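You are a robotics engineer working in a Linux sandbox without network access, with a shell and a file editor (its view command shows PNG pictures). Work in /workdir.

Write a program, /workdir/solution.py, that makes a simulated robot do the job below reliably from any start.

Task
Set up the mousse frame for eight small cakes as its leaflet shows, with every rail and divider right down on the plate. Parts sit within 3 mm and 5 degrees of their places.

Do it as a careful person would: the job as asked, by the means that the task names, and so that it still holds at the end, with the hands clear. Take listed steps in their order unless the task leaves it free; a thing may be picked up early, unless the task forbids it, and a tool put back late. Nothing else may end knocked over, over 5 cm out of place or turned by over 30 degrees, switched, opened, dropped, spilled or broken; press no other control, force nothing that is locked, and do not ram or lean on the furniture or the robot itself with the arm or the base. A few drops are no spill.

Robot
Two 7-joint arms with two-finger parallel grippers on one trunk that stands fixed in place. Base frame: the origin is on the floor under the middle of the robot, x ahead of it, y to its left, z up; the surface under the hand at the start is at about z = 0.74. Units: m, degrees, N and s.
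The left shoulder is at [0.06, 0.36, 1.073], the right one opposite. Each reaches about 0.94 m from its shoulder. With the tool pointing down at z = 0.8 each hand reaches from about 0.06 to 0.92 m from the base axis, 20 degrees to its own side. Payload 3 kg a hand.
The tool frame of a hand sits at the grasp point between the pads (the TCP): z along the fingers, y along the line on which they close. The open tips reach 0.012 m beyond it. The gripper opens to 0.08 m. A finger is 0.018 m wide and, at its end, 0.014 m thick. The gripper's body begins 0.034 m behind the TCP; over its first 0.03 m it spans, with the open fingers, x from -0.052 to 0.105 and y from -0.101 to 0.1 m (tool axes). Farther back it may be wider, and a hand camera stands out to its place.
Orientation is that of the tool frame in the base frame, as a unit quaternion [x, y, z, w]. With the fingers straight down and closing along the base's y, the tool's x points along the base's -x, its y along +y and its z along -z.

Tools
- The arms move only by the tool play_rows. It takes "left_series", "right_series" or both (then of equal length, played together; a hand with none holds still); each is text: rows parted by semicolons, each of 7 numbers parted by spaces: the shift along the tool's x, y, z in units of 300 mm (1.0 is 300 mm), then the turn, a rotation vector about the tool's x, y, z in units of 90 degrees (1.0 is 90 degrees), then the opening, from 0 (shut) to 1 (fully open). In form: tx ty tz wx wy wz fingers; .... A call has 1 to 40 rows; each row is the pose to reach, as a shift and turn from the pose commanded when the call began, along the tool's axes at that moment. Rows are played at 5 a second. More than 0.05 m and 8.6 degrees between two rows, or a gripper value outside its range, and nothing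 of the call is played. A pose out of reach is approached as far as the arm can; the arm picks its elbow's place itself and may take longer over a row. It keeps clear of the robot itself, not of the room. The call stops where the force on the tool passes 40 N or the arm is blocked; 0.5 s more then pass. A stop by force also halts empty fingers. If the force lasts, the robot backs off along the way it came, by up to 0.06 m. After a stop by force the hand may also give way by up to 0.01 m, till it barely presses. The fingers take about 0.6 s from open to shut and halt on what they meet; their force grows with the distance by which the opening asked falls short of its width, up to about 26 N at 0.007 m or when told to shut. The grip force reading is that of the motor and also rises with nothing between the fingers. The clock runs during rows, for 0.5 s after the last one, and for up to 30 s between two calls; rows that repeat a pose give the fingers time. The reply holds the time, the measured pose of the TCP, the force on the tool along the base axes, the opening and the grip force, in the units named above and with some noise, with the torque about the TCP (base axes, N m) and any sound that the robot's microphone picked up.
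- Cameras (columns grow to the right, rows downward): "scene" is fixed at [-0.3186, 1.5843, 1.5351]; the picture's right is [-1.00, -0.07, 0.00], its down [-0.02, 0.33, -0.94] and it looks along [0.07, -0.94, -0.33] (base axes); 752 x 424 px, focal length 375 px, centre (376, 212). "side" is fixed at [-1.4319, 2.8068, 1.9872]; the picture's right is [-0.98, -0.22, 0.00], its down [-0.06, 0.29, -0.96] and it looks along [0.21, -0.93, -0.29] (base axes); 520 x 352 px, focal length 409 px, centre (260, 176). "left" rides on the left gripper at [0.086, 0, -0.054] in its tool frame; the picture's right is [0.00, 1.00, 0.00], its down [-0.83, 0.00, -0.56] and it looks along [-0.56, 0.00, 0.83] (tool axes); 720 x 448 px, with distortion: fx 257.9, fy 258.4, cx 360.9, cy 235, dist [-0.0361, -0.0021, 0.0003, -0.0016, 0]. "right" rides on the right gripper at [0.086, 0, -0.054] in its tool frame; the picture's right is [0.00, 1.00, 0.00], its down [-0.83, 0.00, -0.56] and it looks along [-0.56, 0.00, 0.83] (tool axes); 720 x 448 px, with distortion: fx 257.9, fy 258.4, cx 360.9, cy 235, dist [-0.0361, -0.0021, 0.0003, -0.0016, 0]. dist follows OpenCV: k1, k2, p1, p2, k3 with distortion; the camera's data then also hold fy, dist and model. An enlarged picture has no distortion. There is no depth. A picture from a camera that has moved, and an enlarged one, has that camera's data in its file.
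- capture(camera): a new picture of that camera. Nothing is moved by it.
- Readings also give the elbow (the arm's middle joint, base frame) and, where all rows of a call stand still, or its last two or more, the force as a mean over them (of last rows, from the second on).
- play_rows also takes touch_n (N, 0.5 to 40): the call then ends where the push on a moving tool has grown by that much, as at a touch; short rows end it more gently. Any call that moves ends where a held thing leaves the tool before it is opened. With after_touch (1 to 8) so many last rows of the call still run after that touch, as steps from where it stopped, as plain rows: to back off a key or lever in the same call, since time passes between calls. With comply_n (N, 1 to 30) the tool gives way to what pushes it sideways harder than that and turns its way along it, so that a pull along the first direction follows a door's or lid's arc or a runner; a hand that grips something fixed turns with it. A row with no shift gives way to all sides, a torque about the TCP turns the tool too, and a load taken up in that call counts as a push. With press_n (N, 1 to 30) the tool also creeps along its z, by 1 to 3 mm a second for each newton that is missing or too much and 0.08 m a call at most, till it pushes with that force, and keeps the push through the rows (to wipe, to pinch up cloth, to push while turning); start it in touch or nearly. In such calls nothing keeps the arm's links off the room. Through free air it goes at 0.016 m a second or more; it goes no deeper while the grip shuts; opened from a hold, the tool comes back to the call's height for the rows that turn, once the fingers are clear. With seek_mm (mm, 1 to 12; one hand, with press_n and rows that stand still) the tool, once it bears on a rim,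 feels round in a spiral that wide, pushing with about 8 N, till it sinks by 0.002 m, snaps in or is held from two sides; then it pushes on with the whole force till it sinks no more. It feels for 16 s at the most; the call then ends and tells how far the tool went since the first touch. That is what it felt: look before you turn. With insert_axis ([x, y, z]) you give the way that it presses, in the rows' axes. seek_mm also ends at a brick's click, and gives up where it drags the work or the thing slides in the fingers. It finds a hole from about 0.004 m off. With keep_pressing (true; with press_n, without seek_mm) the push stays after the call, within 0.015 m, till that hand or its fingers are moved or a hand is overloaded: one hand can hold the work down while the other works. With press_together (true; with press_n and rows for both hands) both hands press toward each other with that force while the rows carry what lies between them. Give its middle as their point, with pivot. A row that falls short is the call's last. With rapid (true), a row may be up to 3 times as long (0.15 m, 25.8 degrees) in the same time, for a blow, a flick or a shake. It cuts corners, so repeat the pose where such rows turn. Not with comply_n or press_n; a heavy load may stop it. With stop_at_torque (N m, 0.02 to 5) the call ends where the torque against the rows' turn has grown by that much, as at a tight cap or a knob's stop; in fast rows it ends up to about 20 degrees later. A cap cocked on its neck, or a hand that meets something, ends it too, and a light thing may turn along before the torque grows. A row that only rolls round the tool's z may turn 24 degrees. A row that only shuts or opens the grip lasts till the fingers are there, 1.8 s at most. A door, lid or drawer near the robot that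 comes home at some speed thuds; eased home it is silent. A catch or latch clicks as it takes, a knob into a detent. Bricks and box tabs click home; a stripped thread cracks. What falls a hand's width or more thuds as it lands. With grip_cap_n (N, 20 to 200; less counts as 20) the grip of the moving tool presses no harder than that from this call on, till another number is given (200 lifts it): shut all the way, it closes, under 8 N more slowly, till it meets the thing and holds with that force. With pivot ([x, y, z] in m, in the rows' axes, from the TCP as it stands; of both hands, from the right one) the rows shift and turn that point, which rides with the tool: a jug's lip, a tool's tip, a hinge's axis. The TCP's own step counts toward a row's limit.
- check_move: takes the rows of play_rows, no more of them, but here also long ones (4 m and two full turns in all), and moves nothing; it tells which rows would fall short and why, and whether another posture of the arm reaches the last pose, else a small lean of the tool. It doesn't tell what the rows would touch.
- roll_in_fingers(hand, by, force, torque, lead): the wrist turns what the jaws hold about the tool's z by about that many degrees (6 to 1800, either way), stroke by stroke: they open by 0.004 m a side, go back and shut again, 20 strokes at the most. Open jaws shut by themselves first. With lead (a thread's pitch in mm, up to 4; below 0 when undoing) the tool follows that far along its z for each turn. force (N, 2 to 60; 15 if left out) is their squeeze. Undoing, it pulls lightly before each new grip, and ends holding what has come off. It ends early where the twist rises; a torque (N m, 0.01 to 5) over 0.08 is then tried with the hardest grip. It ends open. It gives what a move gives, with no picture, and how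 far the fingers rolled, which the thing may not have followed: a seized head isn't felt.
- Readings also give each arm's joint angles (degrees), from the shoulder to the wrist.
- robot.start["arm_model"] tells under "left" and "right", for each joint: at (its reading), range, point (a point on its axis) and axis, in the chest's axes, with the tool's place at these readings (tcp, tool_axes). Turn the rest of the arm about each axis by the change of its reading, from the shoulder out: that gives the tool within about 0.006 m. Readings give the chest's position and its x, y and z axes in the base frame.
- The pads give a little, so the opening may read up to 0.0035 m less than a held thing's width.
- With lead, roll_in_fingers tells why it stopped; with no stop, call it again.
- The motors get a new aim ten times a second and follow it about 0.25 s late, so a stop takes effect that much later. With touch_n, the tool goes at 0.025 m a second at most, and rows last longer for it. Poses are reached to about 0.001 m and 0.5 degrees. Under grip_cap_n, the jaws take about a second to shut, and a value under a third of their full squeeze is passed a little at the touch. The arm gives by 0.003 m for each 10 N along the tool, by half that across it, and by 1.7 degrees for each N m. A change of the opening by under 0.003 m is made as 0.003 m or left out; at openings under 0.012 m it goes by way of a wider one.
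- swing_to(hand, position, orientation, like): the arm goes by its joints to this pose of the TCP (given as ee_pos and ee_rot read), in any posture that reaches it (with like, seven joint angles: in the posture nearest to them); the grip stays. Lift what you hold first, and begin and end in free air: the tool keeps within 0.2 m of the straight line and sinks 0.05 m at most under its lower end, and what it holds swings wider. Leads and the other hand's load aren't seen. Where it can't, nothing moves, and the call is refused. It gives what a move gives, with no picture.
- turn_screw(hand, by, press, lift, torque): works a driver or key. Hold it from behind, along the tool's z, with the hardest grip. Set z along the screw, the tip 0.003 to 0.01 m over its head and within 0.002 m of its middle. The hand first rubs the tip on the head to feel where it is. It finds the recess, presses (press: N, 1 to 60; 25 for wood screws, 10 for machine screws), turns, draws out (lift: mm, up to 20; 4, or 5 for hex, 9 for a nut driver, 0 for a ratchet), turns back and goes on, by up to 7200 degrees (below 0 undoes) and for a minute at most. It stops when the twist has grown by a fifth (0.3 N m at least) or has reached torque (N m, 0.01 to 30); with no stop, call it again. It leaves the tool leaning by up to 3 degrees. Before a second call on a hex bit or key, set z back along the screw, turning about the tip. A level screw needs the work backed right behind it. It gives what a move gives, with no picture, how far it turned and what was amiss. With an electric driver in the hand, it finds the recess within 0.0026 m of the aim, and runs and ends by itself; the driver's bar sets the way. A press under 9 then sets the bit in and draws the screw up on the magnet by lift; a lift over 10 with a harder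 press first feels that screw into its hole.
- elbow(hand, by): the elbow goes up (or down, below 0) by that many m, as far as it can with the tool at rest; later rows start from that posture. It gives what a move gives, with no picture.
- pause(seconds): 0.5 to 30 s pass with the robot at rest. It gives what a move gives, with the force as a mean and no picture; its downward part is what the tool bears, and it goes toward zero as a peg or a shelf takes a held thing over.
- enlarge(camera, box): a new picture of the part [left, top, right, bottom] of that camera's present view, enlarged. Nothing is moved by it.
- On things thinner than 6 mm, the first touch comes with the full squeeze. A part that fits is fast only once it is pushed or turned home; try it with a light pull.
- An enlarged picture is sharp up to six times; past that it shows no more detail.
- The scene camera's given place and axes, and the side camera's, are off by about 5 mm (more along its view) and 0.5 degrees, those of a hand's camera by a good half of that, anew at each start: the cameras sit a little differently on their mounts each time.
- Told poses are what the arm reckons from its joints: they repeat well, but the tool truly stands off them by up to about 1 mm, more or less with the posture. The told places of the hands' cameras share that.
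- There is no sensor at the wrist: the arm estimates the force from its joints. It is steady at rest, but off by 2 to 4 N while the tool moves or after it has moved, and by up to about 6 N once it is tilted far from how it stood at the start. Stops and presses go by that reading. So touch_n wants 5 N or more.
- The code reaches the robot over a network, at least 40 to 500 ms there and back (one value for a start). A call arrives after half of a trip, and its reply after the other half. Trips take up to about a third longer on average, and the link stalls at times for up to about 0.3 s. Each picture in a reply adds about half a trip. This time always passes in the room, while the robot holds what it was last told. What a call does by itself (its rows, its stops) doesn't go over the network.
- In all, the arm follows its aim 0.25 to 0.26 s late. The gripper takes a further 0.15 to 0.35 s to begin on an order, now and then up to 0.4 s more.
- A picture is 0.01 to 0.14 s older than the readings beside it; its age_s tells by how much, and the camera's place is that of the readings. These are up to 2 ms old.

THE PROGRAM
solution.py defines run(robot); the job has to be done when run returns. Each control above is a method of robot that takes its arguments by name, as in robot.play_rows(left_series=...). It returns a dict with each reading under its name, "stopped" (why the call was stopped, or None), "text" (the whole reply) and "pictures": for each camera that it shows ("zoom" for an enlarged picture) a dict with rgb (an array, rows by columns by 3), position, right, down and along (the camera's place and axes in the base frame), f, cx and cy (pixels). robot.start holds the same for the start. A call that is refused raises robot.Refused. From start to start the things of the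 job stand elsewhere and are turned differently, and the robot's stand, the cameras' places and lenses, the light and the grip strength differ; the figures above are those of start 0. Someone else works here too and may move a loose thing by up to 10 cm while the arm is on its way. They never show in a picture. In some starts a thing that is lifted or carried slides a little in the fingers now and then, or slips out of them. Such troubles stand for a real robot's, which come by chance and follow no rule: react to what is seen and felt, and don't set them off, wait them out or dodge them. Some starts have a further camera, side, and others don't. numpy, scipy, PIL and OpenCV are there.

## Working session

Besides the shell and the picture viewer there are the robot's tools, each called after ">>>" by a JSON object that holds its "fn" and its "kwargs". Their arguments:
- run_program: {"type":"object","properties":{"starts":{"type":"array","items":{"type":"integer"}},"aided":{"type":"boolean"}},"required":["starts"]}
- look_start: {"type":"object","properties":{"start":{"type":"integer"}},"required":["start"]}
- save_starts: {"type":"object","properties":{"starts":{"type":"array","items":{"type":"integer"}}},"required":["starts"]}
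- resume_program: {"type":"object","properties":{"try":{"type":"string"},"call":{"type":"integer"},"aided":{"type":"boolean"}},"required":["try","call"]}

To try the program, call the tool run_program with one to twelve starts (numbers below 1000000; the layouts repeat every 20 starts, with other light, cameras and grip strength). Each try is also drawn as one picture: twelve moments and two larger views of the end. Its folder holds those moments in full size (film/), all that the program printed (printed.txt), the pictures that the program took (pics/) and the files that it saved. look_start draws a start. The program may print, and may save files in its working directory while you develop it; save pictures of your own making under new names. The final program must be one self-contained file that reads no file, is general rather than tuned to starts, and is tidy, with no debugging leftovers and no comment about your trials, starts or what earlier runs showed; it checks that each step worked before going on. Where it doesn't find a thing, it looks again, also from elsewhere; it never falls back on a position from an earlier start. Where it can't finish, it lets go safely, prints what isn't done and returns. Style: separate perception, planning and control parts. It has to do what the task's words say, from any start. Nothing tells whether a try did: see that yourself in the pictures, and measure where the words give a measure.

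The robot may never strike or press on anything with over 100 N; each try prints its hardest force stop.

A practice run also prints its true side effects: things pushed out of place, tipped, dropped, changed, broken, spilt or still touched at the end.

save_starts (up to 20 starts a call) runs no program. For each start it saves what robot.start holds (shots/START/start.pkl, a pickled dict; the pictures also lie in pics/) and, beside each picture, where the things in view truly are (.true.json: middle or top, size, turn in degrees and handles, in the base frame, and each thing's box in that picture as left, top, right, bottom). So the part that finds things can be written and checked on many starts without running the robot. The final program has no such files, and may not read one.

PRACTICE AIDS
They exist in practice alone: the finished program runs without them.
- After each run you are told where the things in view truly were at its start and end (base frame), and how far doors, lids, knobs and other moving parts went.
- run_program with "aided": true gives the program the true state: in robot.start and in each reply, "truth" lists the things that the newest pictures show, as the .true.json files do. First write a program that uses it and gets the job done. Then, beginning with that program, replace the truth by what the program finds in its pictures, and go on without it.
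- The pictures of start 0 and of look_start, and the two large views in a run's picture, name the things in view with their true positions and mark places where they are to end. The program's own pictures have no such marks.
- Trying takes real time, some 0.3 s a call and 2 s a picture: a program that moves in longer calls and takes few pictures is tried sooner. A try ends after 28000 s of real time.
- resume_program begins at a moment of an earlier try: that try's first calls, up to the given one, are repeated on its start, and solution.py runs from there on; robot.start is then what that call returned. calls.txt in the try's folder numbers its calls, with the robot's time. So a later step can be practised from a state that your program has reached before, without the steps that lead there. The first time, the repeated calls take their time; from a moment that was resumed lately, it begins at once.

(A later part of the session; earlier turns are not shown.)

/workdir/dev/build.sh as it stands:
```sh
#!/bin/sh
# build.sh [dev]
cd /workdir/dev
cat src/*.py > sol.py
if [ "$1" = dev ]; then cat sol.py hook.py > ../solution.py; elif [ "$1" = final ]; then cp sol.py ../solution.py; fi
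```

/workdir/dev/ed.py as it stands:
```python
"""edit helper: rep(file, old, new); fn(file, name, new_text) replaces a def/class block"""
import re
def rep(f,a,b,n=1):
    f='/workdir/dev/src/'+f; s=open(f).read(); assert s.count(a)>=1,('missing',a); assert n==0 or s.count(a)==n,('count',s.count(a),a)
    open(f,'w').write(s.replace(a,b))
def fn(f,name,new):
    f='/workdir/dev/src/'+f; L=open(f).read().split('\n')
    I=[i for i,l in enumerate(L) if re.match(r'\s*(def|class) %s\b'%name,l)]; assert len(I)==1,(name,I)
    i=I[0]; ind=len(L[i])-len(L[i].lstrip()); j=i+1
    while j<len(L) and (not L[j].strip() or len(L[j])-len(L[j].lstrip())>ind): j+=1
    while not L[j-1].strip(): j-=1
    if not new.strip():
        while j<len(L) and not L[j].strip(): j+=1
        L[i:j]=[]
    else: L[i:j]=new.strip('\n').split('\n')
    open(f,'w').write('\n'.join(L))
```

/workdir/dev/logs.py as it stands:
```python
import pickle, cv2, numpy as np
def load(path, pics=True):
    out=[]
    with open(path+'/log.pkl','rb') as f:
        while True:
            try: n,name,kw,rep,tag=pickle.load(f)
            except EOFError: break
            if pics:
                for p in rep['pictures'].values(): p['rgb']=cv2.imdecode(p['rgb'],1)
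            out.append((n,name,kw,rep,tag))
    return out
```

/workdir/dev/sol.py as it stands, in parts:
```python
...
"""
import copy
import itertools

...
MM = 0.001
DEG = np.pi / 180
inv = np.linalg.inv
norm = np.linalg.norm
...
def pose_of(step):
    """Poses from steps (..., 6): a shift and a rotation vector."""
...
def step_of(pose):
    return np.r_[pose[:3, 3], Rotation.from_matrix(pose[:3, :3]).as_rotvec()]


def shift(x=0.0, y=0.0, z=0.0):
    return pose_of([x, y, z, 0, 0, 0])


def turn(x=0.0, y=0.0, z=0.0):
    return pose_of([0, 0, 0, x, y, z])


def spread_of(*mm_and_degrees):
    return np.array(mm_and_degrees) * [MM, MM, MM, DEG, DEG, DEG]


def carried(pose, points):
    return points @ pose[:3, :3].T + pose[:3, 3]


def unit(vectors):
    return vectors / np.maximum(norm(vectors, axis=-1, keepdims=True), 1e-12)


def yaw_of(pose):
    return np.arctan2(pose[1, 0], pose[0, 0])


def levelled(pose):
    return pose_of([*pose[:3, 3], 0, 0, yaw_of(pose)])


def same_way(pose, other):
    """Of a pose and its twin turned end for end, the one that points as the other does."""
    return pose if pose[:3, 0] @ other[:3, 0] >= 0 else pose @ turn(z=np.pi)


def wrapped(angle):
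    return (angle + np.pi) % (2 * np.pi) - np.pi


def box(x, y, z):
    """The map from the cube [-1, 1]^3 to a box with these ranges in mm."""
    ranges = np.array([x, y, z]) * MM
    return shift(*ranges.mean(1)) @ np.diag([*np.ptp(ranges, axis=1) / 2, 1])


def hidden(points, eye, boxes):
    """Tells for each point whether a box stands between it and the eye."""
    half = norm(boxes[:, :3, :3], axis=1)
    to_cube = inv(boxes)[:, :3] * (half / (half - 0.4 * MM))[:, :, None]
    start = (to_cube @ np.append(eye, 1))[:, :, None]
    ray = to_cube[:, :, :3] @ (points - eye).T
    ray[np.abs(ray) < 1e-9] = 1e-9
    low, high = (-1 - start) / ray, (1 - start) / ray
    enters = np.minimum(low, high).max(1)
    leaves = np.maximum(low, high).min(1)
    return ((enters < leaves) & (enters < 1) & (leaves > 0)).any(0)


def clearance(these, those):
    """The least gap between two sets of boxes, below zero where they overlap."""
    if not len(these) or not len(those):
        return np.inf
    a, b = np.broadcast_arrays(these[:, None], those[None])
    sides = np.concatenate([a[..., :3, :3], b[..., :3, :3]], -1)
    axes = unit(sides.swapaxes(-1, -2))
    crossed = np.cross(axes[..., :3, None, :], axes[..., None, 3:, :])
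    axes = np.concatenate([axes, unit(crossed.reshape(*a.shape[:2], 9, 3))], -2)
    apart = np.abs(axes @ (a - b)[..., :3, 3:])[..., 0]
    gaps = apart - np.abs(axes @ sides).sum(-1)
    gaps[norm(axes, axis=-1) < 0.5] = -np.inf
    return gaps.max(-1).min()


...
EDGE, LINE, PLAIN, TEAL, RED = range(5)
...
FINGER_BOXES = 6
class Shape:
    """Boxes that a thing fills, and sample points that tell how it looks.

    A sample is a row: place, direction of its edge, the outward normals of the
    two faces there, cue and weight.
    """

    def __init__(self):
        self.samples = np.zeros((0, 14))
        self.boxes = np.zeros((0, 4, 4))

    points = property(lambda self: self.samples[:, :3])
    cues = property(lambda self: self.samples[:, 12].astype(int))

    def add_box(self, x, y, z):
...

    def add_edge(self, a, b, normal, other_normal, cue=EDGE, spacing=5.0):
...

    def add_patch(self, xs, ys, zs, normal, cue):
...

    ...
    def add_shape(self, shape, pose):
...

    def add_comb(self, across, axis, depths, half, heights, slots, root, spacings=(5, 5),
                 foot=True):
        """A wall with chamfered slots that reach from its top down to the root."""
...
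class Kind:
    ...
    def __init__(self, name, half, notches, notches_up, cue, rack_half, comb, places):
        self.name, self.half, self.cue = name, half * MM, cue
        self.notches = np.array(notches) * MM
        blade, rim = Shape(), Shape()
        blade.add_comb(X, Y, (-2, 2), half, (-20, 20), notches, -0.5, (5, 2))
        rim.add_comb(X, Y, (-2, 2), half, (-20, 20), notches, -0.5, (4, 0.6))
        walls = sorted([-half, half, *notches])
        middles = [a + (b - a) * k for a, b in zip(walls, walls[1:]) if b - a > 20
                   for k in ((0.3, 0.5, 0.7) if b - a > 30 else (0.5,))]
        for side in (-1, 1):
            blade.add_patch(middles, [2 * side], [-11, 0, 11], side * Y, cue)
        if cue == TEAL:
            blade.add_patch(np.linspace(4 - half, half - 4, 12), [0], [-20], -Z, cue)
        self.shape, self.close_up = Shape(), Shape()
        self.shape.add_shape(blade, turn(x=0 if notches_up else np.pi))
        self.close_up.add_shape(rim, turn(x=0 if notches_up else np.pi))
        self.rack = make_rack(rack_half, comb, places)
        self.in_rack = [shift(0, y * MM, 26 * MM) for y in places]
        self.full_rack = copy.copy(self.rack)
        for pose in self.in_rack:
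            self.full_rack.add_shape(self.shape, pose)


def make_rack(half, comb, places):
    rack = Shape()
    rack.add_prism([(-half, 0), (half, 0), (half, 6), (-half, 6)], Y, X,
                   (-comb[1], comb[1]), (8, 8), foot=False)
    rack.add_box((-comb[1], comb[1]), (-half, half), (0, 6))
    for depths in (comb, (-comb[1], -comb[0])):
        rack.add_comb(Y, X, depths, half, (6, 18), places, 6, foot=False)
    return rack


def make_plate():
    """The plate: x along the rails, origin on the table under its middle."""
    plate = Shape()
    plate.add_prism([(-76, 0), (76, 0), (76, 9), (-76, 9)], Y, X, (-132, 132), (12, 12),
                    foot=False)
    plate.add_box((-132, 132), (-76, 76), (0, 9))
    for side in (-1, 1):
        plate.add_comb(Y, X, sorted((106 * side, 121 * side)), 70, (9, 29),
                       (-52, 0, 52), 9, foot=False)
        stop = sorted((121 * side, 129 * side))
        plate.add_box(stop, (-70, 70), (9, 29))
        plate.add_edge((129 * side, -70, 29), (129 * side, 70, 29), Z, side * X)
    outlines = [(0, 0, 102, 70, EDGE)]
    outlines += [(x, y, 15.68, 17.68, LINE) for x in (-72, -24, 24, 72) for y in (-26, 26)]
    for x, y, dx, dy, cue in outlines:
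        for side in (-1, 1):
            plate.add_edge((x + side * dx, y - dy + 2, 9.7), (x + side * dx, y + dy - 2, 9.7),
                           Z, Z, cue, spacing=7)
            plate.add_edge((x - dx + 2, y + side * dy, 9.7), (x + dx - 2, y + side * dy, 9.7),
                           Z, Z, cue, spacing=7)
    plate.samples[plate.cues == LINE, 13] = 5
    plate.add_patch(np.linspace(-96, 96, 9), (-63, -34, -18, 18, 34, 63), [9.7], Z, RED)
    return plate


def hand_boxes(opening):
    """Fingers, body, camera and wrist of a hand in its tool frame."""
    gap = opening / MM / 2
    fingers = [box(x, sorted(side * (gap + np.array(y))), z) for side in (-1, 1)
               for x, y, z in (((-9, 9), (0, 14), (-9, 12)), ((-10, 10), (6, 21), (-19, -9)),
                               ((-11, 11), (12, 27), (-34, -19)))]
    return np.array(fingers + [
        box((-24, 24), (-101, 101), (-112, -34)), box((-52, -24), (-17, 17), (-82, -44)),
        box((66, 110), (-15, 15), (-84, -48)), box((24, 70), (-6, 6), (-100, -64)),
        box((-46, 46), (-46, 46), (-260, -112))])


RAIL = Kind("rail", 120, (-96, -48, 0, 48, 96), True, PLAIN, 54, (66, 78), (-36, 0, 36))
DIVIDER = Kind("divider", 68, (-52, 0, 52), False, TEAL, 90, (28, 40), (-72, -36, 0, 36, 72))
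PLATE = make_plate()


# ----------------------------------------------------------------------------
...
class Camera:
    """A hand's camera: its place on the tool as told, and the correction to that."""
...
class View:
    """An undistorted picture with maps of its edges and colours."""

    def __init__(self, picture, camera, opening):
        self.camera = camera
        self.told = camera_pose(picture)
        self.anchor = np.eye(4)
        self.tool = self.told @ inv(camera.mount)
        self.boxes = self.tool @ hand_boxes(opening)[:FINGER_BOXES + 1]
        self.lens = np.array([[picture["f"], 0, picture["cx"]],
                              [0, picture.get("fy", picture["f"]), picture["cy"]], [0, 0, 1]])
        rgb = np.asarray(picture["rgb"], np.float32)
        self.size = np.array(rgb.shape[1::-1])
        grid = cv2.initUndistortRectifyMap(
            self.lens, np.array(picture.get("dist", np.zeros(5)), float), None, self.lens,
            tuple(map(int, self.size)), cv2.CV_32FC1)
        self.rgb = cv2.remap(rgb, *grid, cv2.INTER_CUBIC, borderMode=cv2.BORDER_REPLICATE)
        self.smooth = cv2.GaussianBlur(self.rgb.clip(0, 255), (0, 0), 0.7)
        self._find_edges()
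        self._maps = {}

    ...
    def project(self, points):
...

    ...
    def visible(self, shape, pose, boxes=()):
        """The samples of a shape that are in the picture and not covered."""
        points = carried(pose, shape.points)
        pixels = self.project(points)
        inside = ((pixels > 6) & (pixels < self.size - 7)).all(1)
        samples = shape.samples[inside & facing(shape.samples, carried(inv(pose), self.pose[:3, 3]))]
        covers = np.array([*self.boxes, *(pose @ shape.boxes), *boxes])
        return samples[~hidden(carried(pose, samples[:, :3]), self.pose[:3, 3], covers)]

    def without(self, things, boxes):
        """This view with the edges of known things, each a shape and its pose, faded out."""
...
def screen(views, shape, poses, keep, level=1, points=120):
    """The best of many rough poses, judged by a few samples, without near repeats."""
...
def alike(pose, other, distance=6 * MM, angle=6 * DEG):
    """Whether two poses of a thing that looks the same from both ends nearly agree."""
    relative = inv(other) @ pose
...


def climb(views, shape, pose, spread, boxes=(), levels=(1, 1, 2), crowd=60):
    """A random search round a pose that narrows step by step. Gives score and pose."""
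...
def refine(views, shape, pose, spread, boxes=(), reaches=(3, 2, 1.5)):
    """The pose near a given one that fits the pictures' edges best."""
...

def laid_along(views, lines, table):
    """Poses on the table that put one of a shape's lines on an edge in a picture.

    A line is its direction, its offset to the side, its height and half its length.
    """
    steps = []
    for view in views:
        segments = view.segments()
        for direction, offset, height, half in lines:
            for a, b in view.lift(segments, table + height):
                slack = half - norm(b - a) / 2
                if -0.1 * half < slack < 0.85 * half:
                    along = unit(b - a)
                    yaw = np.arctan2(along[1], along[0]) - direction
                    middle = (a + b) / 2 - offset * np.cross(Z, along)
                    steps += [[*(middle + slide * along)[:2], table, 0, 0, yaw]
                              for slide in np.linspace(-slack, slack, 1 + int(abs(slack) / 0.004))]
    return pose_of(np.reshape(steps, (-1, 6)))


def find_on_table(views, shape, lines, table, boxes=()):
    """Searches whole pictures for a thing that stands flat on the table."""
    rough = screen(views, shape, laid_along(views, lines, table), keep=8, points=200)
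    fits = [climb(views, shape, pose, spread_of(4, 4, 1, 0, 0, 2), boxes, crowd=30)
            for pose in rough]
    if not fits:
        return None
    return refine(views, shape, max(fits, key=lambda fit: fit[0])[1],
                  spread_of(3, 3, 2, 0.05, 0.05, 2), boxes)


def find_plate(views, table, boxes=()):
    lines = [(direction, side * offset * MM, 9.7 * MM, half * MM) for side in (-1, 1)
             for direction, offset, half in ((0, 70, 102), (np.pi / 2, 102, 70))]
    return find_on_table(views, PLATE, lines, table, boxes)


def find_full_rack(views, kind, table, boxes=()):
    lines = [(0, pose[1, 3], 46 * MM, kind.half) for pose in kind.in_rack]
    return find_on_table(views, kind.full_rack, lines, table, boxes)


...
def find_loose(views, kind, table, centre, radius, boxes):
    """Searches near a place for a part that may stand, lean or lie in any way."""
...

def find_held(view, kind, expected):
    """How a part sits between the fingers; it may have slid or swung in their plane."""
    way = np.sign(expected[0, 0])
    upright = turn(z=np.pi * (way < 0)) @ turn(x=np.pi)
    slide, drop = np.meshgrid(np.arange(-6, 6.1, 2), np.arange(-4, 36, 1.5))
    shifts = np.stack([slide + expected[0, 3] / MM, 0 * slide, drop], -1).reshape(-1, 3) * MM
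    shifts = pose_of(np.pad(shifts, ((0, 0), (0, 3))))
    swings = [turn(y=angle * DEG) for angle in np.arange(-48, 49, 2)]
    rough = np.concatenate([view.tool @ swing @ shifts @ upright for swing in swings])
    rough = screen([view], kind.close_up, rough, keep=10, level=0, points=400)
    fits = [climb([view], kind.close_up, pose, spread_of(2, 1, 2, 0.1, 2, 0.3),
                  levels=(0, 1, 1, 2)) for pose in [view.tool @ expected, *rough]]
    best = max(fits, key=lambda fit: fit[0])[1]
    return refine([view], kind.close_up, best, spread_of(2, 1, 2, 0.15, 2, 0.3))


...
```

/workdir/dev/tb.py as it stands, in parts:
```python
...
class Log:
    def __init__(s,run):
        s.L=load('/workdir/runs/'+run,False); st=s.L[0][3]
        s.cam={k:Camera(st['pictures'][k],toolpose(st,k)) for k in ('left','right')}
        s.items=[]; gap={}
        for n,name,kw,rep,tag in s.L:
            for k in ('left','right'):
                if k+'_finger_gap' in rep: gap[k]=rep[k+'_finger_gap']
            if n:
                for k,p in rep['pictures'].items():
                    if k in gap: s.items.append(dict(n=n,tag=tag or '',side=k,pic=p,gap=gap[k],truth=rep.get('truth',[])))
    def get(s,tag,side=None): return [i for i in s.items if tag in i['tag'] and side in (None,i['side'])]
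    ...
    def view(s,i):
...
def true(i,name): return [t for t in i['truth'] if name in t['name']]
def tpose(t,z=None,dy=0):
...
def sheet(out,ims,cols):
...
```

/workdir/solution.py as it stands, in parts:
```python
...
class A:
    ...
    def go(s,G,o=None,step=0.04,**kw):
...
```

```bash
cd /workdir; cut -c1-520 runs/008_start1/notes.txt | head -24; echo; grep -v CHECK runs/008_start1/notes.txt | tail -n +13 | cut -c1-150 | awk 'NR%2==0 || /---/'
```

```text
CHECK {'stopped': None, 'text': 'every row is in reach', 'every row is in reach': '', 'pictures': {}}
CHECK {'stopped': None, 'text': 'left hand would fall short: row 4, 5, 6, 7 (row 4: the arm is stretched; short by 0.076 m and 2.0 degrees; no clear posture reaches the last pose from here)', 'left hand would fall short': 'row 4, 5, 6, 7 (row 4: the arm is stretched; short by 0.076 m and 2.0 degrees; no clear posture reaches the last pose from here)', 'pictures': {}}
CHECK {'stopped': None, 'text': 'left hand would fall short: row 17, 18 (row 17: joint 7 at its end (1 is at the shoulder); short by 0.012 m and 6.0 degrees; another posture of the arm reaches the last pose)', 'left hand would fall short': 'row 17, 18 (row 17: joint 7 at its end (1 is at the shoulder); short by 0.012 m and 6.0 degrees; another posture of the arm reaches the last pose)', 'pictures': {}}
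left err [-0.2  0.3  0.8  0.1 -0.1 -0. ] None 0.08 [-0.5, 0.4, -1.4] [7.6, -23.1, 1.1, 150.8, 0.6, 52.1, 8.1]
right err [ 0.2  0.4  1.  -0.1 -0.1  0. ] None 0.08 [0.4, 1.0, 0.0] [7.2, -23.1, 1.5, 150.9, 0.9, 52.1, 8.1]
--- hA 0 sg 1
right err [ 0.1 -0.4 -0.5  0.1  0.2 -0.2] None 0.04 [-0.6, -1.2, 0.2] [30.2, 5.6, 4.3, 135.3, 76.3, 36.5, -29.4]
left err [ 0.4 -0.1  0.  -0.1  0.1 -0.1] None 0.0236 [-1.6, 0.3, -1.1] [40.8, -14.6, -3.1, 152.8, 74.2, 34.8, -23.8]
CHECK {'stopped': None, 'text': 'every row is in reach', 'every row is in reach': '', 'pictures': {}}
left err [ 0.5  0.  -0.1 -0.1  0.2 -0.1] None 0.0236 [-1.7, 1.2, -0.5] [44.1, -3.9, -0.7, 147.5, 86.3, 31.1, -32.5]
left err [-0.6 -0.1  0.2 -0.3 -0.3  0.1] None 0.0236 [-0.9, 1.3, -2.0] [39.8, -12.6, -3.6, 150.7, 73.4, 35.3, -24.4]
CHECK {'stopped': None, 'text': 'every row is in reach', 'every row is in reach': '', 'pictures': {}}
left err [ 0.  -0.6 -0.   0.4  0.   0.1] None 0.0236 [-1.9, 1.5, -1.1] [43.0, -2.2, -1.3, 145.5, 85.5, 32.3, -33.1]
left err [ 0.3  0.4  0.   0.   0.2 -0.2] None 0.0236 [-1.6, 0.5, -1.3] [39.0, -11.0, -4.1, 149.0, 72.7, 36.8, -24.5]
CHECK {'stopped': None, 'text': 'every row is in reach', 'every row is in reach': '', 'pictures': {}}
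left err [-0.2  0.1 -0.6  0.   0.2 -0.1] None 0.0236 [-2.7, 0.7, -0.2] [42.0, -1.0, -1.5, 144.0, 83.5, 32.9, -32.0]
left err [-0.2 -0.7  0.2 -0.2 -0.1  0.3] None 0.0236 [-1.2, 0.5, -1.1] [38.4, -9.8, -4.0, 147.7, 72.2, 36.8, -24.7]
CHECK {'stopped': None, 'text': 'every row is in reach', 'every row is in reach': '', 'pictures': {}}
left err [ 0.5  0.4  0.5  0.2 -0.1 -0.2] None 0.0236 [-1.5, -1.0, -0.8] [41.2, 0.0, -1.5, 142.9, 83.5, 33.3, -32.3]
left err [-0.1  0.1 -0.1  0.1 -0.1 -0.2] None 0.0236 [-1.0, 0.4, -0.7] [35.1, -16.0, -5.3, 149.9, 65.4, 40.8, -20.2]
left err [-1.   0.5 -1.   0.1 -0.1 -0. ] None 0.0236 [-1.9, 0.1, -1.4] [9.8, -23.0, -1.1, 150.5, -0.5, 52.5, 9.1]
right err [ 1.4  0.5  0.1  0.  -0.1  0.5] None 0.04 [0.2, 1.7, 0.7] [7.6, -23.4, 1.2, 151.0, 0.6, 52.3, 8.8]
--- hA 0 sg -1
right err [ 0.9 -0.1 -1.  -0.   0.3 -0. ] None 0.04 [0.4, 1.0, 0.4] [38.4, -2.0, 1.8, 144.6, 82.8, 33.3, -31.4]

left err [-1.   0.5 -1.   0.1 -0.1 -0. ] None 0.0236 [-1.9, 0.1, -1.4] [9.8, -23.0, -1.1, 150.5, -0.5, 52.5, 9.1]
--- hA 0 sg -1
left err [ 1.6 -0.1  1.6 -0.5  0.3  0.2] None 0.0236 [-1.5, 0.1, -0.8] [30.3, 1.4, -2.3, 134.6, 67.2, 42.4, -24.0]
left err [-0.6 -0.8  0.2 -0.2 -0.3 -0. ] None 0.0236 [-2.2, 1.1, -0.9] [30.2, -0.8, -1.3, 137.2, 68.7, 41.4, -24.5]
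left err [-0.7  1.  -0.1  0.2 -0.1  0. ] None 0.0236 [-1.8, -0.2, -0.9] [30.0, -2.1, -0.7, 139.0, 69.9, 41.1, -25.6]
left err [ 0.8  0.2  0.3 -0.1 -0.  -0.1] None 0.0236 [-0.9, 0.3, 0.6] [30.2, -3.5, 0.2, 140.5, 69.9, 40.4, -24.8]
left err [ 0.3 -0.6 -0.6 -0.1 -0.3 -0. ] None 0.0236 [-1.6, -0.2, -1.3] [27.6, -9.0, -1.3, 142.4, 64.7, 44.0, -21.5]
right err [-0.1  0.  -0.1 -0.1  0.   0.1] None 0.04 [1.5, -0.1, 0.6] [8.0, -23.0, 0.7, 150.7, 0.5, 52.3, 8.5]
right err [ 0.3  0.6 -0.5 -0.2  0.   0.3] None 0.04 [-0.7, 1.7, -1.7] [38.5, -26.3, -29.5, 150.2, -15.8, 54.2, -157.7]
--- hA 180 sg 1
right err [ 0.  -0.8  0.6  0.2 -0.4  0.2] None 0.04 [1.6, 1.1, 0.7] [131.9, -39.2, -98.0, 142.1, 10.5, 10.1, -166.1]
left err [-0.2 -0.3  0.1  0.  -0.   0.3] None 0.0236 [-1.7, 1.2, -0.3] [43.9, -3.9, -0.5, 147.4, 86.7, 31.0, -33.3]
left err [-0.8  0.4 -0.2 -0.3  0.   0.1] None 0.0236 [-2.3, 0.5, -0.4] [42.7, -2.1, -1.0, 145.4, 84.6, 31.8, -32.4]
left err [-0.1 -0.8 -0.3 -0.1  0.   0.1] None 0.0236 [-1.3, 1.5, -0.2] [41.8, -1.0, -1.1, 143.9, 83.4, 32.6, -31.8]
left err [ 0.8 -0.5 -1.2  0.3  0.   0.1] None 0.0236 [-2.0, -0.5, 0.1] [41.0, -0.2, -1.3, 143.0, 83.3, 33.4, -32.4]
right err [ 0.6  2.6 -0.1  0.4 -0.1  0.4] None 0.04 [1.0, -0.3, 0.1] [33.7, -26.0, -24.7, 151.1, -13.4, 53.2, -70.4]
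right err [-0.5  0.2 -0.2  0.1 -0.2 -0.2] None 0.04 [0.8, 0.5, 0.3] [17.5, -23.3, -8.7, 150.7, -4.5, 52.3, 12.1]
right err [ 0.2 -0.2 -0.1  0.3 -0.  -0.2] None 0.04 [1.9, 1.6, -0.8] [49.9, -29.9, -40.6, 149.8, -22.6, 55.9, -152.8]
--- hA 180 sg -1
right err [ 2.1  0.4  0.1 -0.1  0.1  0.2] None 0.04 [1.6, 0.8, 0.6] [126.1, -34.9, -86.8, 151.2, 28.9, 4.6, -176.8]
left err [-0.7 -0.1 -0.8 -0.1  0.  -0.3] None 0.0236 [-2.4, 0.4, -0.6] [32.1, 9.3, 0.7, 130.8, 74.6, 37.9, -28.2]
left err [-0.2 -0.4  0.8  0.   0.1 -0.1] None 0.0236 [-1.6, 0.8, -1.4] [32.4, 7.7, 1.8, 133.1, 76.3, 36.8, -29.4]
left err [ 0.3  0.4 -1.1  0.1  0.2  0.3] None 0.0236 [-2.2, 0.2, -0.6] [32.3, 6.2, 2.4, 134.9, 76.9, 36.7, -30.0]
left err [ 0.1 -0.5 -0.9  0.   0.1  0.1] None 0.0236 [-1.7, 1.2, 0.2] [32.4, 5.1, 3.2, 136.3, 77.7, 35.9, -30.0]
right err [0.7 1.6 0.1 0.  0.  0.2] None 0.04 [1.4, 0.3, -0.1] [24.5, -24.2, -15.7, 150.8, -8.0, 52.8, -74.9]
```

```bash
cd /workdir/dev; cat > t5.py <<'E'
from tb import *
cal=pickle.load(open('cal.pkl','rb'))
ims=[]
for s,k in ((1,1),(17,2),(18,2)):
  run='007_start%d'%s; G=Log(run); G.cam['left'].correction=cal[run,'left']
  it=G.get('calib','left')[k]; v=G.view(it)
  t=[t for i in G.items for t in true(i,'frame leaflet')][0]
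  T=tpose(t,0.74,90)@shift(x=-0.0965)@turn(y=27*DEG)
  ys,zs=np.meshgrid(np.arange(250,-250,-.8),np.arange(320,-30,-.8))
  uv=v.project(carried(T,np.stack([0*ys,ys,zs],-1)*MM)).astype(np.float32)
  im=cv2.remap(v.rgb,uv,None,cv2.INTER_LINEAR).clip(0,255).astype(np.uint8)[:,:,::-1].copy()
  for y in (-210,-105,0,105,210): im[::6,int((250-y)/.8)]=(0,255,0)
  for z in (0,100,200,297): im[int((320-z)/.8),::6]=(0,255,0)
  ims.append(im)
sheet('a.png',ims,3)
E
python t5.py
```

```text
(no output)
```

View /workdir/dev/a.png

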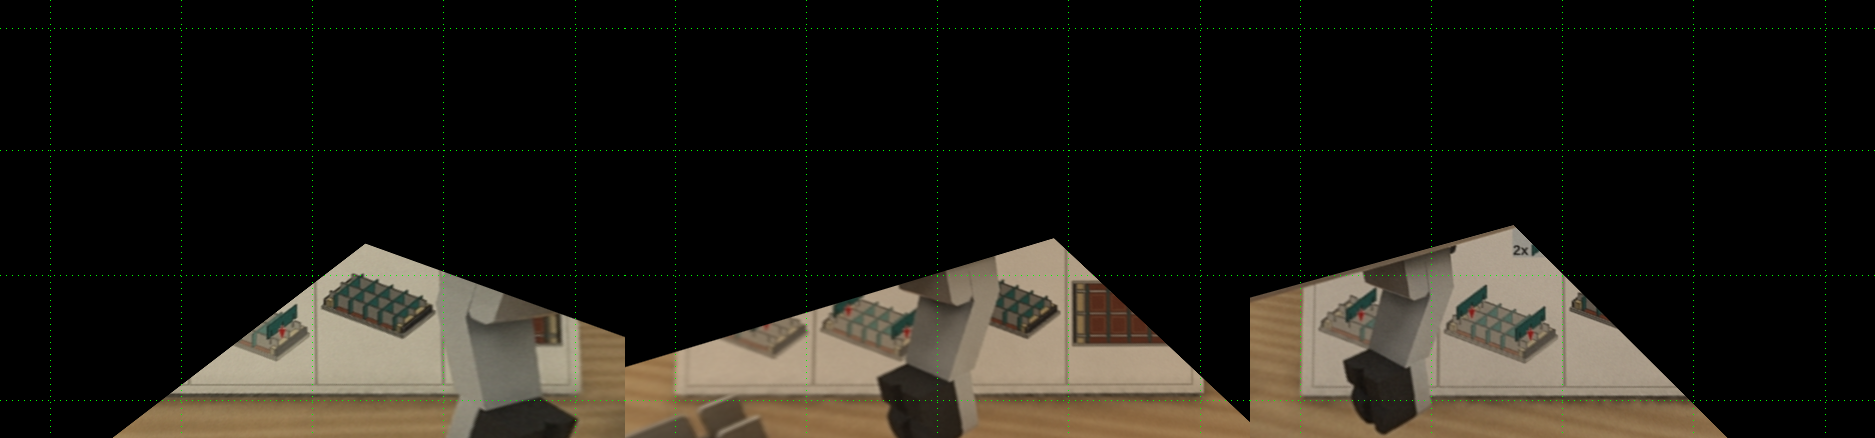

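```bash
cd /workdir/dev; python - <<'E'
from ed import *
f='1_geometry.py'
rep(f,"(enters < 1) & (leaves > 0)","(enters < 1) & (enters > 0)")
fn(f,'clearance','''
def clearance(these, those, enough=0.05):
    """The least gap between two sets of boxes, below zero where they overlap."""
    def bounds(boxes):
        return boxes[:, :3, 3], np.abs(boxes[:, :3, :3]).sum(2)

    (middles, halves), (other_middles, other_halves) = bounds(these), bounds(those)
    rough = np.abs(middles[:, None] - other_middles) - halves[:, None] - other_halves
    i, j = np.nonzero(rough.max(2) < enough)
    if not len(i):
        return enough
    sides = np.concatenate([these[i, :3, :3], those[j, :3, :3]], 2)
    axes = unit(sides.swapaxes(1, 2))
    crossed = np.cross(axes[:, :3, None], axes[:, None, 3:]).reshape(-1, 9, 3)
    axes = np.concatenate([axes, unit(crossed)], 1)
    apart = np.abs(axes @ (these[i] - those[j])[:, :3, 3:])[..., 0]
    gaps = apart - np.abs(axes @ sides).sum(2)
    gaps[norm(axes, axis=2) < 0.5] = -np.inf
    return min(enough, gaps.max(1).min())


def lowest(boxes):
    return (boxes[:, 2, 3] - np.abs(boxes[:, 2, :3]).sum(1)).min()
''')
f='2_models.py'
rep(f,'''        blade, rim = Shape(), Shape()
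''','''        blade = Shape()
''')
rep(f,'''        rim.add_comb(X, Y, (-2, 2), half, (-20, 20), notches, -0.5, (4, 0.6))
''','')
rep(f,"self.shape, self.close_up = Shape(), Shape()","self.shape = Shape()")
rep(f,'''        self.close_up.add_shape(rim, turn(x=0 if notches_up else np.pi))
''','')
rep(f,'''        self.full_rack = copy.copy(self.rack)
        for pose in self.in_rack:
            self.full_rack.add_shape(self.shape, pose)
''','')
rep(f,'''        self.rack = make_rack(rack_half, comb, places)
''','''        self.rack = make_rack(rack_half, comb, places)
        self.rack.lines += [(0, y, 46, half) for y in places]
''')
rep(f,'''    two faces there, cue and weight.
    """
''','''    two faces there, cue and weight. A line is a long edge by which a search may
    begin: its direction, its offset to the side, its height and half its length.
    """
''')
rep(f,'''        self.boxes = np.zeros((0, 4, 4))
''','''        self.boxes = np.zeros((0, 4, 4))
        self.lines = []
''')
rep(f,'''(6, 18), places, 6, foot=False)
''','''(6, 18), places, 6, foot=False)
        rack.lines += [(np.pi / 2, depth, 18, half) for depth in depths]
''')
rep(f,'''        plate.add_box(stop, (-70, 70), (9, 29))
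''','''        plate.add_box(stop, (-70, 70), (9, 29))
        plate.lines += [(0, 70 * side, 9.7, 102), (np.pi / 2, 102 * side, 9.7, 70),
                        (np.pi / 2, 121 * side, 29, 70)]
''')
rep(f,'def hand_boxes(','''def make_leaflet():
    """A leaflet that leans back on its stand: origin under its lower edge, x behind it."""
    sheet, leaflet = Shape(), Shape()
    sheet.add_box((0, 4), (-212, 212), (0, 299))
    for height in (4, 12):
        sheet.add_edge((0, -210, height), (0, 210, height), -X, -X, spacing=8)
    for y in (-210, -101.5, 0, 101.5, 210):
        sheet.add_edge((0, y, 14), (0, y, 150), -X, -X, spacing=8)
    sheet.add_patch([0], np.linspace(-180, 180, 16), [24], -X, PLAIN)
    leaflet.add_shape(sheet, turn(y=27 * DEG))
    leaflet.add_box((70, 195), (-212, 212), (0, 120))
    leaflet.lines = [(side * np.pi / 2, 0, 3, 210) for side in (-1, 1)]
    return leaflet


def hand_boxes(''')
rep(f,"PLATE = make_plate()\n","PLATE = make_plate()\nLEAFLET = make_leaflet()\n")
f='3_perception.py'
rep(f,"def __init__(self, picture, camera, opening):","def __init__(self, picture, camera, hands):")
rep(f,'''        self.tool = self.told @ inv(camera.mount)
        self.boxes = self.tool @ hand_boxes(opening)[:FINGER_BOXES + 1]
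''','''        self.tool = self.told @ inv(camera.mount)
        self.hands = hands
''')
rep(f,"[*self.boxes, *(pose","[*self.hands, *(pose")
fn(f,'laid_along','''
def laid_along(views, shape, table):
    """Poses on the table that put one of a shape's lines on an edge in a picture."""
    steps = []
    for view in views:
        segments = view.segments()
        for direction, offset, height, half in shape.lines:
            for a, b in view.lift(segments, table + height * MM):
                slack = half * MM - norm(b - a) / 2
                if -0.1 < slack / (half * MM) < 0.8:
                    along = unit(b - a)
                    yaw = np.arctan2(along[1], along[0]) - direction
                    middle = (a + b) / 2 - offset * MM * np.array([-along[1], along[0], 0])
                    steps += [[*(middle + slide * along)[:2], table, 0, 0, yaw]
                              for slide in np.linspace(-slack, slack, 2 + int(abs(slack) / 0.003))]
    return pose_of(np.reshape(steps, (-1, 6)))
''')
fn(f,'find_on_table','''
def find_on_table(views, shape, table, boxes, last=None):
    """Searches whole pictures for a thing that stands flat on the table; best fits first."""
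    rough = laid_along(views, shape, table)
    if last is not None:
        rough[rough[:, :3, 0] @ last[:3, 0] < 0] @= turn(z=np.pi)
    rough = screen(views, shape, rough, keep=8, points=200)
    fits = [climb(views, shape, pose, spread_of(4, 4, 1.5, 0, 0, 2), boxes, crowd=30)
            for pose in rough + ([] if last is None else [last])]
    return [pose for _, pose in sorted(fits, key=lambda fit: -fit[0])]
'''.replace("rough[rough[:, :3, 0] @ last[:3, 0] < 0] @= turn(z=np.pi)","rough[rough[:, :3, 0] @ last[:3, 0] < 0, :2, :2] *= -1"))
fn(f,'find_plate',''); fn(f,'find_full_rack','')
fn(f,'find_held','''
def find_in_plane(views, kind, pivot, expected, slides, drops, swings, boxes):
    """Finds a part that may have moved along the x and z of a frame and swung about its y."""
    steps = [[x * MM, 0, z * MM, 0, 0, 0] for x in slides for z in drops]
    shifted = pose_of(steps) @ inv(pivot) @ expected
    rough = np.concatenate([pivot @ turn(y=angle * DEG) @ shifted for angle in swings])
    rough = screen(views[-1:], kind.shape, rough, keep=8, level=0, points=300)
    fits = [climb(views, kind.shape, pose, spread_of(2, 1.2, 2, 1, 1.2, 0.4), boxes,
                  levels=(0, 1, 1, 2)) for pose in [expected, *rough]]
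    return max(fits, key=lambda fit: fit[0])[1]
''')
E
sed -i '/^FINGER_BOXES/d' src/2_models.py
cat > src/4_scene.py <<'E'
# ----------------------------------------------------------------------------
# Perception: what stands where
# ----------------------------------------------------------------------------

SURE = 0.45
FRAME_TOP = 49 * MM


class Thing:
    """A shape whose pose rides on its holder: a rack, the plate, an arm or nothing."""

    def __init__(self, shape, pose, holder=None, kind=None):
        self.shape, self.holder, self.local, self.kind = shape, holder, pose, kind

    @property
    def pose(self):
        return self.local if self.holder is None else self.holder.pose @ self.local

    @property
    def boxes(self):
        return self.pose @ self.shape.boxes

    def put(self, holder, pose):
        self.holder = holder
        self.local = pose if holder is None else inv(holder.pose) @ pose


class Scene:
    """The things of the job, kept up to date from views."""

    def __init__(self):
        self.table = 0.74
        self.plate = Thing(PLATE, None)
        self.racks = {kind: Thing(kind.rack, None) for kind in (RAIL, DIVIDER)}
        self.parts = [Thing(kind.shape, pose, rack, kind)
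                      for kind, rack in self.racks.items() for pose in kind.in_rack]
        self.leaflets = []

    def held_by(self, holder):
        return [part for part in self.parts if part.holder is holder]

    def things(self):
        """All things whose place is known."""
        stands = [stand for stand in (self.plate, *self.racks.values()) if stand.pose is not None]
        parts = [part for part in self.parts
                 if part.holder is None or part.holder.pose is not None]
        return stands + parts + self.leaflets

    def boxes(self, but=()):
        slab = shift(z=self.table) @ box((-500, 1500), (-1000, 1000), (-50, 0))
        return np.concatenate([[slab]] + [thing.boxes for thing in self.things()
                                          if thing not in but])

    def find_stand(self, stand, views, tilt=0.15):
        """The pose of the plate or a rack, with the parts in it, or None if it isn't seen."""
        parts = self.held_by(stand)
        shape = copy.copy(stand.shape)
        for part in parts:
            shape.add_shape(part.shape, part.local)
        boxes = self.boxes(but=[stand, *parts])
        for pose in find_on_table(views, shape, self.table, boxes, stand.pose)[:1]:
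            pose = refine(views, shape, levelled(pose), spread_of(3, 3, 2, tilt, tilt, 1), boxes)
            mean, count = support(views, shape, pose, boxes)
            if mean > (SURE + 0.05 if stand is self.plate else SURE - 0.04) and count > 120:
                return pose
        return None

    def update_stand(self, stand, views):
        pose = self.find_stand(stand, views)
        if pose is not None:
            stand.put(None, pose)
        return pose is not None

    def update_plate(self, views):
        """Takes the plate's pose from the first view that shows it and ties the others to that."""
        seen = False
        for view in views:
            pose = self.find_stand(self.plate, [view])
            if pose is not None and not seen:
                self.plate.put(None, pose)
                self.table, seen = pose[2, 3], True
            elif pose is not None and alike(pose, self.plate.pose):
                view.anchor = self.plate.pose @ inv(pose) @ view.anchor
        return seen

    def update_leaflets(self, views):
        for view in views:
            for pose in find_on_table([view], LEAFLET, self.table, self.boxes()):
                mean, count = support([view], LEAFLET, pose, self.boxes())
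                if (mean > SURE + 0.05 and count > 70 and pose[:2, 0] @ pose[:2, 3] > 0
                        and clearance(pose @ LEAFLET.boxes, self.boxes()[1:]) > 0):
                    self.leaflets.append(Thing(LEAFLET, pose))

    def accept(self, part, views, pose, spread):
        """Refines a part's pose and takes it over if the views bear it out."""
        boxes = self.boxes(but=[part])
        pose = refine(views, part.shape, pose, spread, boxes)
        mean, count = support(views, part.shape, pose, boxes)
        if mean > SURE - 0.03 and count > 40:
            part.put(part.holder, pose)
            return True
        return False

    def update_part(self, part, views, spread):
        """Looks for a part close to where it is thought to be."""
        _, pose = climb(views, part.shape, part.pose, spread, self.boxes(but=[part]))
        return self.accept(part, views, pose, spread / 2)

    def update_held(self, part, views):
        """Measures how a part sits in the fingers, where it may have slid or swung."""
        pose = find_in_plane(views, part.kind, part.holder.pose, part.pose, range(-9, 10, 3),
                             range(-6, 34, 3), range(-48, 49, 3), self.boxes(but=[part]))
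        return self.accept(part, views, pose, spread_of(2, 1, 2, 0.3, 2, 0.3))

    def update_set(self, part, views, seat):
        """Measures a part that was let down at its seat, where it may have stuck high."""
        pose = find_in_plane(views, part.kind, seat, seat, range(-6, 7, 3), range(0, 31, 3),
                             range(-14, 15, 2), self.boxes(but=[part]))
        return self.accept(part, views, pose, spread_of(2, 1, 2, 2, 2, 0.5))

    def update_loose(self, part, views, radius):
        """Searches round its last known place for a part that got away."""
        boxes = self.boxes(but=[part])
        known = [(thing.shape, thing.pose) for thing in self.things() if thing is not part]
        rest = [view.without(known, boxes) for view in views]
        pose = find_loose(rest, part.kind, self.table, part.pose[:3, 3], radius, boxes)
        return pose is not None and self.accept(part, rest, pose, spread_of(2, 2, 2, 5, 2, 2))


E
cat > src/5_planning.py <<'E'
# ----------------------------------------------------------------------------
# Planning
# ----------------------------------------------------------------------------

OPEN = 80 * MM
SLIT = 16 * MM
TIP = 12 * MM
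GRIP_DEPTH = 18 * MM
CARRY_GAP = 25 * MM
HANDS_APART = 58 * MM
DOWN = turn(y=np.pi)

Seat = collections.namedtuple("Seat", "name kind local")
Grip = collections.namedtuple("Grip", "pose opening by_faces")


def seats_in_order(scene):
    """The leaflet's steps; of a pair, the seat farther from the rack comes first."""
    steps = [("middle rail", RAIL, 0), ("outer rail", RAIL, 52), ("middle divider", DIVIDER, 0),
             ("inner divider", DIVIDER, 48), ("outer divider", DIVIDER, 96)]
    for name, kind, offset in steps:
        across = turn(z=0 if kind is RAIL else np.pi / 2)
        rack = inv(scene.plate.pose @ across) @ scene.racks[kind].pose
        far = -np.copysign(offset * MM, rack[1, 3])
        for y in (far, -far) if offset else (0,):
            yield Seat(name, kind, across @ shift(0, y, 29 * MM))


def seating(part, seat_pose):
    """How high a part's higher end is over its seat, and whether it is in its slots."""
    off = inv(seat_pose) @ same_way(part.pose, seat_pose)
    ends = carried(off, np.outer([-1, 1], X) * part.kind.half)
    in_slots = (off[2, 2] > 0.96 and abs(off[0, 3]) < 4 * MM
                and np.abs(ends[:, 1]).max() < 3.5 * MM)
    return ends[:, 2].max(), in_slots


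def is_seated(part, seat_pose):
    height, in_slots = seating(part, seat_pose)
    return in_slots and height < 1.6 * MM and alike(part.pose, seat_pose, 2.6 * MM, 4.6 * DEG)


def heading_of(tool, sign):
    """Where a hand's camera faces, counted within the wrist's range on that side."""
    upright = tool @ DOWN
    heading = np.arctan2(upright[1, 0] - upright[0, 1], upright[0, 0] + upright[1, 1])
    middle = -60 * DEG * sign
    return middle + wrapped(heading - middle)


def strain(tool, sign):
    """How far a pose is from the wrist's easiest heading."""
    return abs(heading_of(tool, sign) + 25 * DEG * sign)


def sweep(start, corners, sign, step, angle=8 * DEG):
    """Poses along straight legs, turning the way round that the wrist allows."""
    poses = []
    for a, b in zip([start, *corners], corners):
        headings = np.array([heading_of(a, sign), heading_of(b, sign)])
        tilt_a, tilt_b = turn(z=-headings[0]) @ a, turn(z=-headings[1]) @ b
        tilting = step_of(inv(tilt_a) @ tilt_b)[3:]
        way = b[:3, 3] - a[:3, 3]
        count = int(max(norm(way) / step, (np.ptp(headings) + norm(tilting)) / angle)) + 1
        for share in np.arange(1, count + 1) / count:
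            pose = turn(z=headings @ [1 - share, share]) @ tilt_a @ turn(*tilting * share)
            pose[:3, 3] = a[:3, 3] + way * share
            poses.append(pose)
    return poses


def raised(pose, height):
    return shift(z=max(0.0, height - pose[2, 3])) @ pose


def along_path(poses, boxes):
    return (np.array(poses)[:, None] @ boxes).reshape(-1, 4, 4)


def plan_route(start, goal, sign, boxes, obstacles):
    """The corners of the lowest way to the goal that keeps clear, or None."""
    needed = min(15 * MM, clearance(along_path([start, goal], boxes), obstacles) - 2 * MM)
    for height in (0, 0.87, 0.92, 0.98, 1.06, 1.14):
        corners = [raised(start, height), raised(goal, height), goal]
        if clearance(along_path(sweep(start, corners, sign, 0.015), boxes), obstacles) >= needed:
            return corners
    return None


def viewpoint(camera, target, heading, elevation, distance):
    """The tool pose that shows a point in the part of the picture free of the fingers."""
    sight = turn(z=heading * DEG) @ turn(y=elevation * DEG)
    camera_lean = np.arctan2(-camera.mount[0, 2], camera.mount[2, 2])
    tool = sight @ turn(y=camera_lean - 98 * DEG) @ DOWN
    tool[:3, 3] = target - distance * sight[:3, 0] - tool[:3, :3] @ camera.mount[:3, 3]
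    return tool


def watch_points(camera, sign, seat_pose, plate_pose):
    """Poses from which an idle hand sees the face of a part over its seat."""
    target = plate_pose[:3, 3] + Z * 0.06

    def slant(heading):
        return abs(np.sin(-sign * heading * DEG - yaw_of(seat_pose)))

    headings = sorted(range(30, 106, 15), key=lambda h: abs(h - 75) / 150 - min(slant(h), 0.8))
    return [viewpoint(camera, target, -sign * heading, 33, distance)
            for distance in (0.42, 0.48) for heading in headings[:4]]


def grip_is_clear(grip, part, obstacles, margin):
    approach = [grip.pose @ shift(z=-back * MM) for back in (0, 15, 30, 50)]
    hand = along_path(approach, hand_boxes(grip.opening))
    return clearance(hand, obstacles) >= margin and clearance(hand, part.boxes) >= MM


def face_grips(part, obstacles):
    """Ways to take a standing or leaning part by its faces, the best first."""
    pose = part.pose if part.pose[2, 2] > 0 else part.pose @ turn(x=np.pi)
    lean = np.arctan2(pose[2, 1], pose[2, 2])
    if abs(lean) > 58 * DEG:
        return
    offsets = sorted(np.arange(-8, 9) * part.kind.half / 10, key=abs)
    tilts = sorted({np.clip(lean, -limit * DEG, limit * DEG) for limit in (0, 12, 24, 34)},
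                   key=lambda tilt: abs(tilt - lean))
    tilts = [tilt for tilt in tilts if abs(tilt - lean) < 32 * DEG] if abs(lean) > 5 * DEG else [0]
    for offset, depth, tilt in itertools.product(offsets, (GRIP_DEPTH, 11 * MM, 4 * MM), tilts):
        straddled = depth + TIP
        spare = straddled * abs(np.tan(tilt - lean))
        middle = pose @ shift(offset, 0, 20 * MM - straddled / 2) @ turn(x=tilt - lean)
        for opening, half_turn in itertools.product((SLIT, 12 * MM), (0, np.pi)):
            tool = middle @ turn(z=half_turn) @ DOWN @ shift(z=straddled / 2 - TIP)
            grip = Grip(tool, opening + spare, True)
            if grip_is_clear(grip, part, obstacles, 1.5 * MM):
                yield grip


def edge_grips(part, obstacles):
    """Ways to pinch a lying part across its width, leaving room for the other hand."""
    pose = part.pose @ turn(x=-np.sign(part.pose[2, 1]) * np.pi / 2)
    lean = np.arctan2(pose[2, 1], pose[2, 2])
    if abs(lean) > 50 * DEG:
        return
    offsets = [side * offset * MM for offset in (58, 68, 36, 24, 80, 13, 0, 108)
               for side in (-1, 1) if offset * MM < part.kind.half - 8 * MM]
    for offset, ease, half_turn in itertools.product(offsets, (0, 0.3, 0.6), (0, np.pi)):
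        if abs(ease * lean) > 16 * DEG or (ease and abs(lean) < 8 * DEG):
            continue
        low_edge = 20 * MM * abs(np.sin(ease * lean))
        for bite, opening in itertools.product((9, 6, 4, 2.5), (50, 45)):
            tool = pose @ shift(x=offset) @ turn(x=-ease * lean) @ turn(z=half_turn) @ DOWN
            grip = Grip(tool @ shift(z=(bite - 2) * MM + low_edge - TIP), opening * MM, False)
            if grip_is_clear(grip, part, obstacles, 0.3 * MM):
                yield grip
                break


def handover_poses(part, table):
    """Poses for a hand that pinches a part, which turn its top edge to the other hand."""
    giver = part.holder
    for x, y, half_turn in itertools.product((0.45, 0.38, 0.52), (0, 0.08, -0.08), (0, np.pi)):
        pose = shift(x, y, table + 0.2) @ turn(x=45 * DEG * giver.sign) @ turn(z=half_turn)
        tool = pose @ inv(part.local)
        if tool[2, 2] < 0:
            yield tool


def taking_grips(part, giver_pose):
    """Face grips on a part that the other hand holds, as near its middle as there is room."""
    held_at = (inv(part.pose) @ giver_pose)[0, 3]
    offset = np.copysign(min(0.0, abs(held_at) - HANDS_APART), 1) * np.copysign(1, held_at)
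    pose = part.pose @ shift(offset, 0, 20 * MM - GRIP_DEPTH)
    return [Grip(pose @ turn(z=half_turn) @ DOWN, 26 * MM, True) for half_turn in (0, np.pi)]


def release_height(tool, obstacles):
    """How far over a pose the fingers have to stay to open without touching anything."""
    fingers = np.concatenate([hand_boxes(4 * MM), hand_boxes(SLIT + 4 * MM)])
    for height in np.arange(0, 60, 0.5) * MM:
        if clearance(shift(z=height) @ tool @ fingers, obstacles, 5 * MM) > 1.5 * MM:
            return height
    return np.inf


def resting_places(scene, part):
    """Where a part can be stood for a while: free slots of its rack, then the open table."""
    rack = scene.racks[part.kind]
    others = scene.boxes(but=[part, rack])[1:]
    for slot in part.kind.in_rack:
        if clearance(rack.pose @ slot @ part.shape.boxes, others) > 20 * MM:
            yield rack.pose @ slot
    yield from table_places(scene, part)


def table_places(scene, part):
    others = scene.boxes(but=[part])[1:]
    near = scene.plate.pose[:3, 3]
    spots = sorted(itertools.product(np.arange(0.38, 0.63, 0.04), np.arange(-0.28, 0.33, 0.04)),
                   key=lambda spot: norm(spot - near[:2]))
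    for (x, y), yaw in itertools.product(spots, (0, 30, -30, 90)):
        pose = shift(x, y, scene.table + 20 * MM) @ turn(z=yaw * DEG)
        if clearance(pose @ part.shape.boxes, others) > 45 * MM:
            yield pose


E
cat > src/6_control.py <<'E'
# ----------------------------------------------------------------------------
# Control
# ----------------------------------------------------------------------------

class Setback(Exception):
    """A step didn't work; the job takes stock and tries again."""


class Unfinished(Exception):
    """The job can't go on."""


class Arm:
    """One arm with its gripper and camera."""

    def __init__(self, robot, side):
        self.robot, self.side = robot, side
        self.sign = 1 if side == "left" else -1
        self.opening = OPEN
        self._read(robot.start)
        self.camera = Camera(robot.start["pictures"][side], self.pose)

    def _read(self, reply):
        self.pose = shift(*reply[self.side + "_ee_pos"])
        self.pose[:3, :3] = Rotation.from_quat(reply[self.side + "_ee_rot"]).as_matrix()
        self.gap = reply[self.side + "_finger_gap"]

    def _series(self, poses):
        rows = [[*step_of(inv(self.pose) @ pose) / np.repeat([0.3, 90 * DEG], 3),
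                 self.opening / OPEN] for pose in poses]
        text = "; ".join(" ".join(f"{value:.5f}" for value in row) for row in rows)
        return {self.side + "_series": text}

    @property
    def boxes(self):
        return self.pose @ hand_boxes(self.gap)

    def reaches(self, *corners):
        poses = sweep(self.pose, corners, self.sign, 0.15, 25 * DEG)
        reply = self.robot.check_move(**self._series(poses))
        return "fall short" not in reply["text"]

    def play(self, poses, **options):
        """Runs through the poses. Gives the reason if the arm was stopped."""
        for first in range(0, len(poses), 20):
            reply = self.robot.play_rows(**self._series(poses[first:first + 20]), **options)
            self._read(reply)
            if reply["stopped"]:
                return reply["stopped"]
        return None

    def move(self, *corners, step=0.04, **options):
        return self.play(sweep(self.pose, corners, self.sign, step), **options)

    def settle(self, goal):
        """Takes out what is left over after a move."""
        for _ in range(3):
            miss = np.abs(step_of(inv(goal) @ self.pose))
            if (miss < spread_of(0.3, 0.25, 0.6, 0.3, 0.2, 0.15)).all():
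                return None
            stopped = self.move(goal)
            if stopped:
                return stopped
        return None

    def set_fingers(self, opening, **options):
        self.opening = opening
        self.play([self.pose], **options)

    def picture(self, around=None):
        """A picture, enlarged round some points if they are given."""
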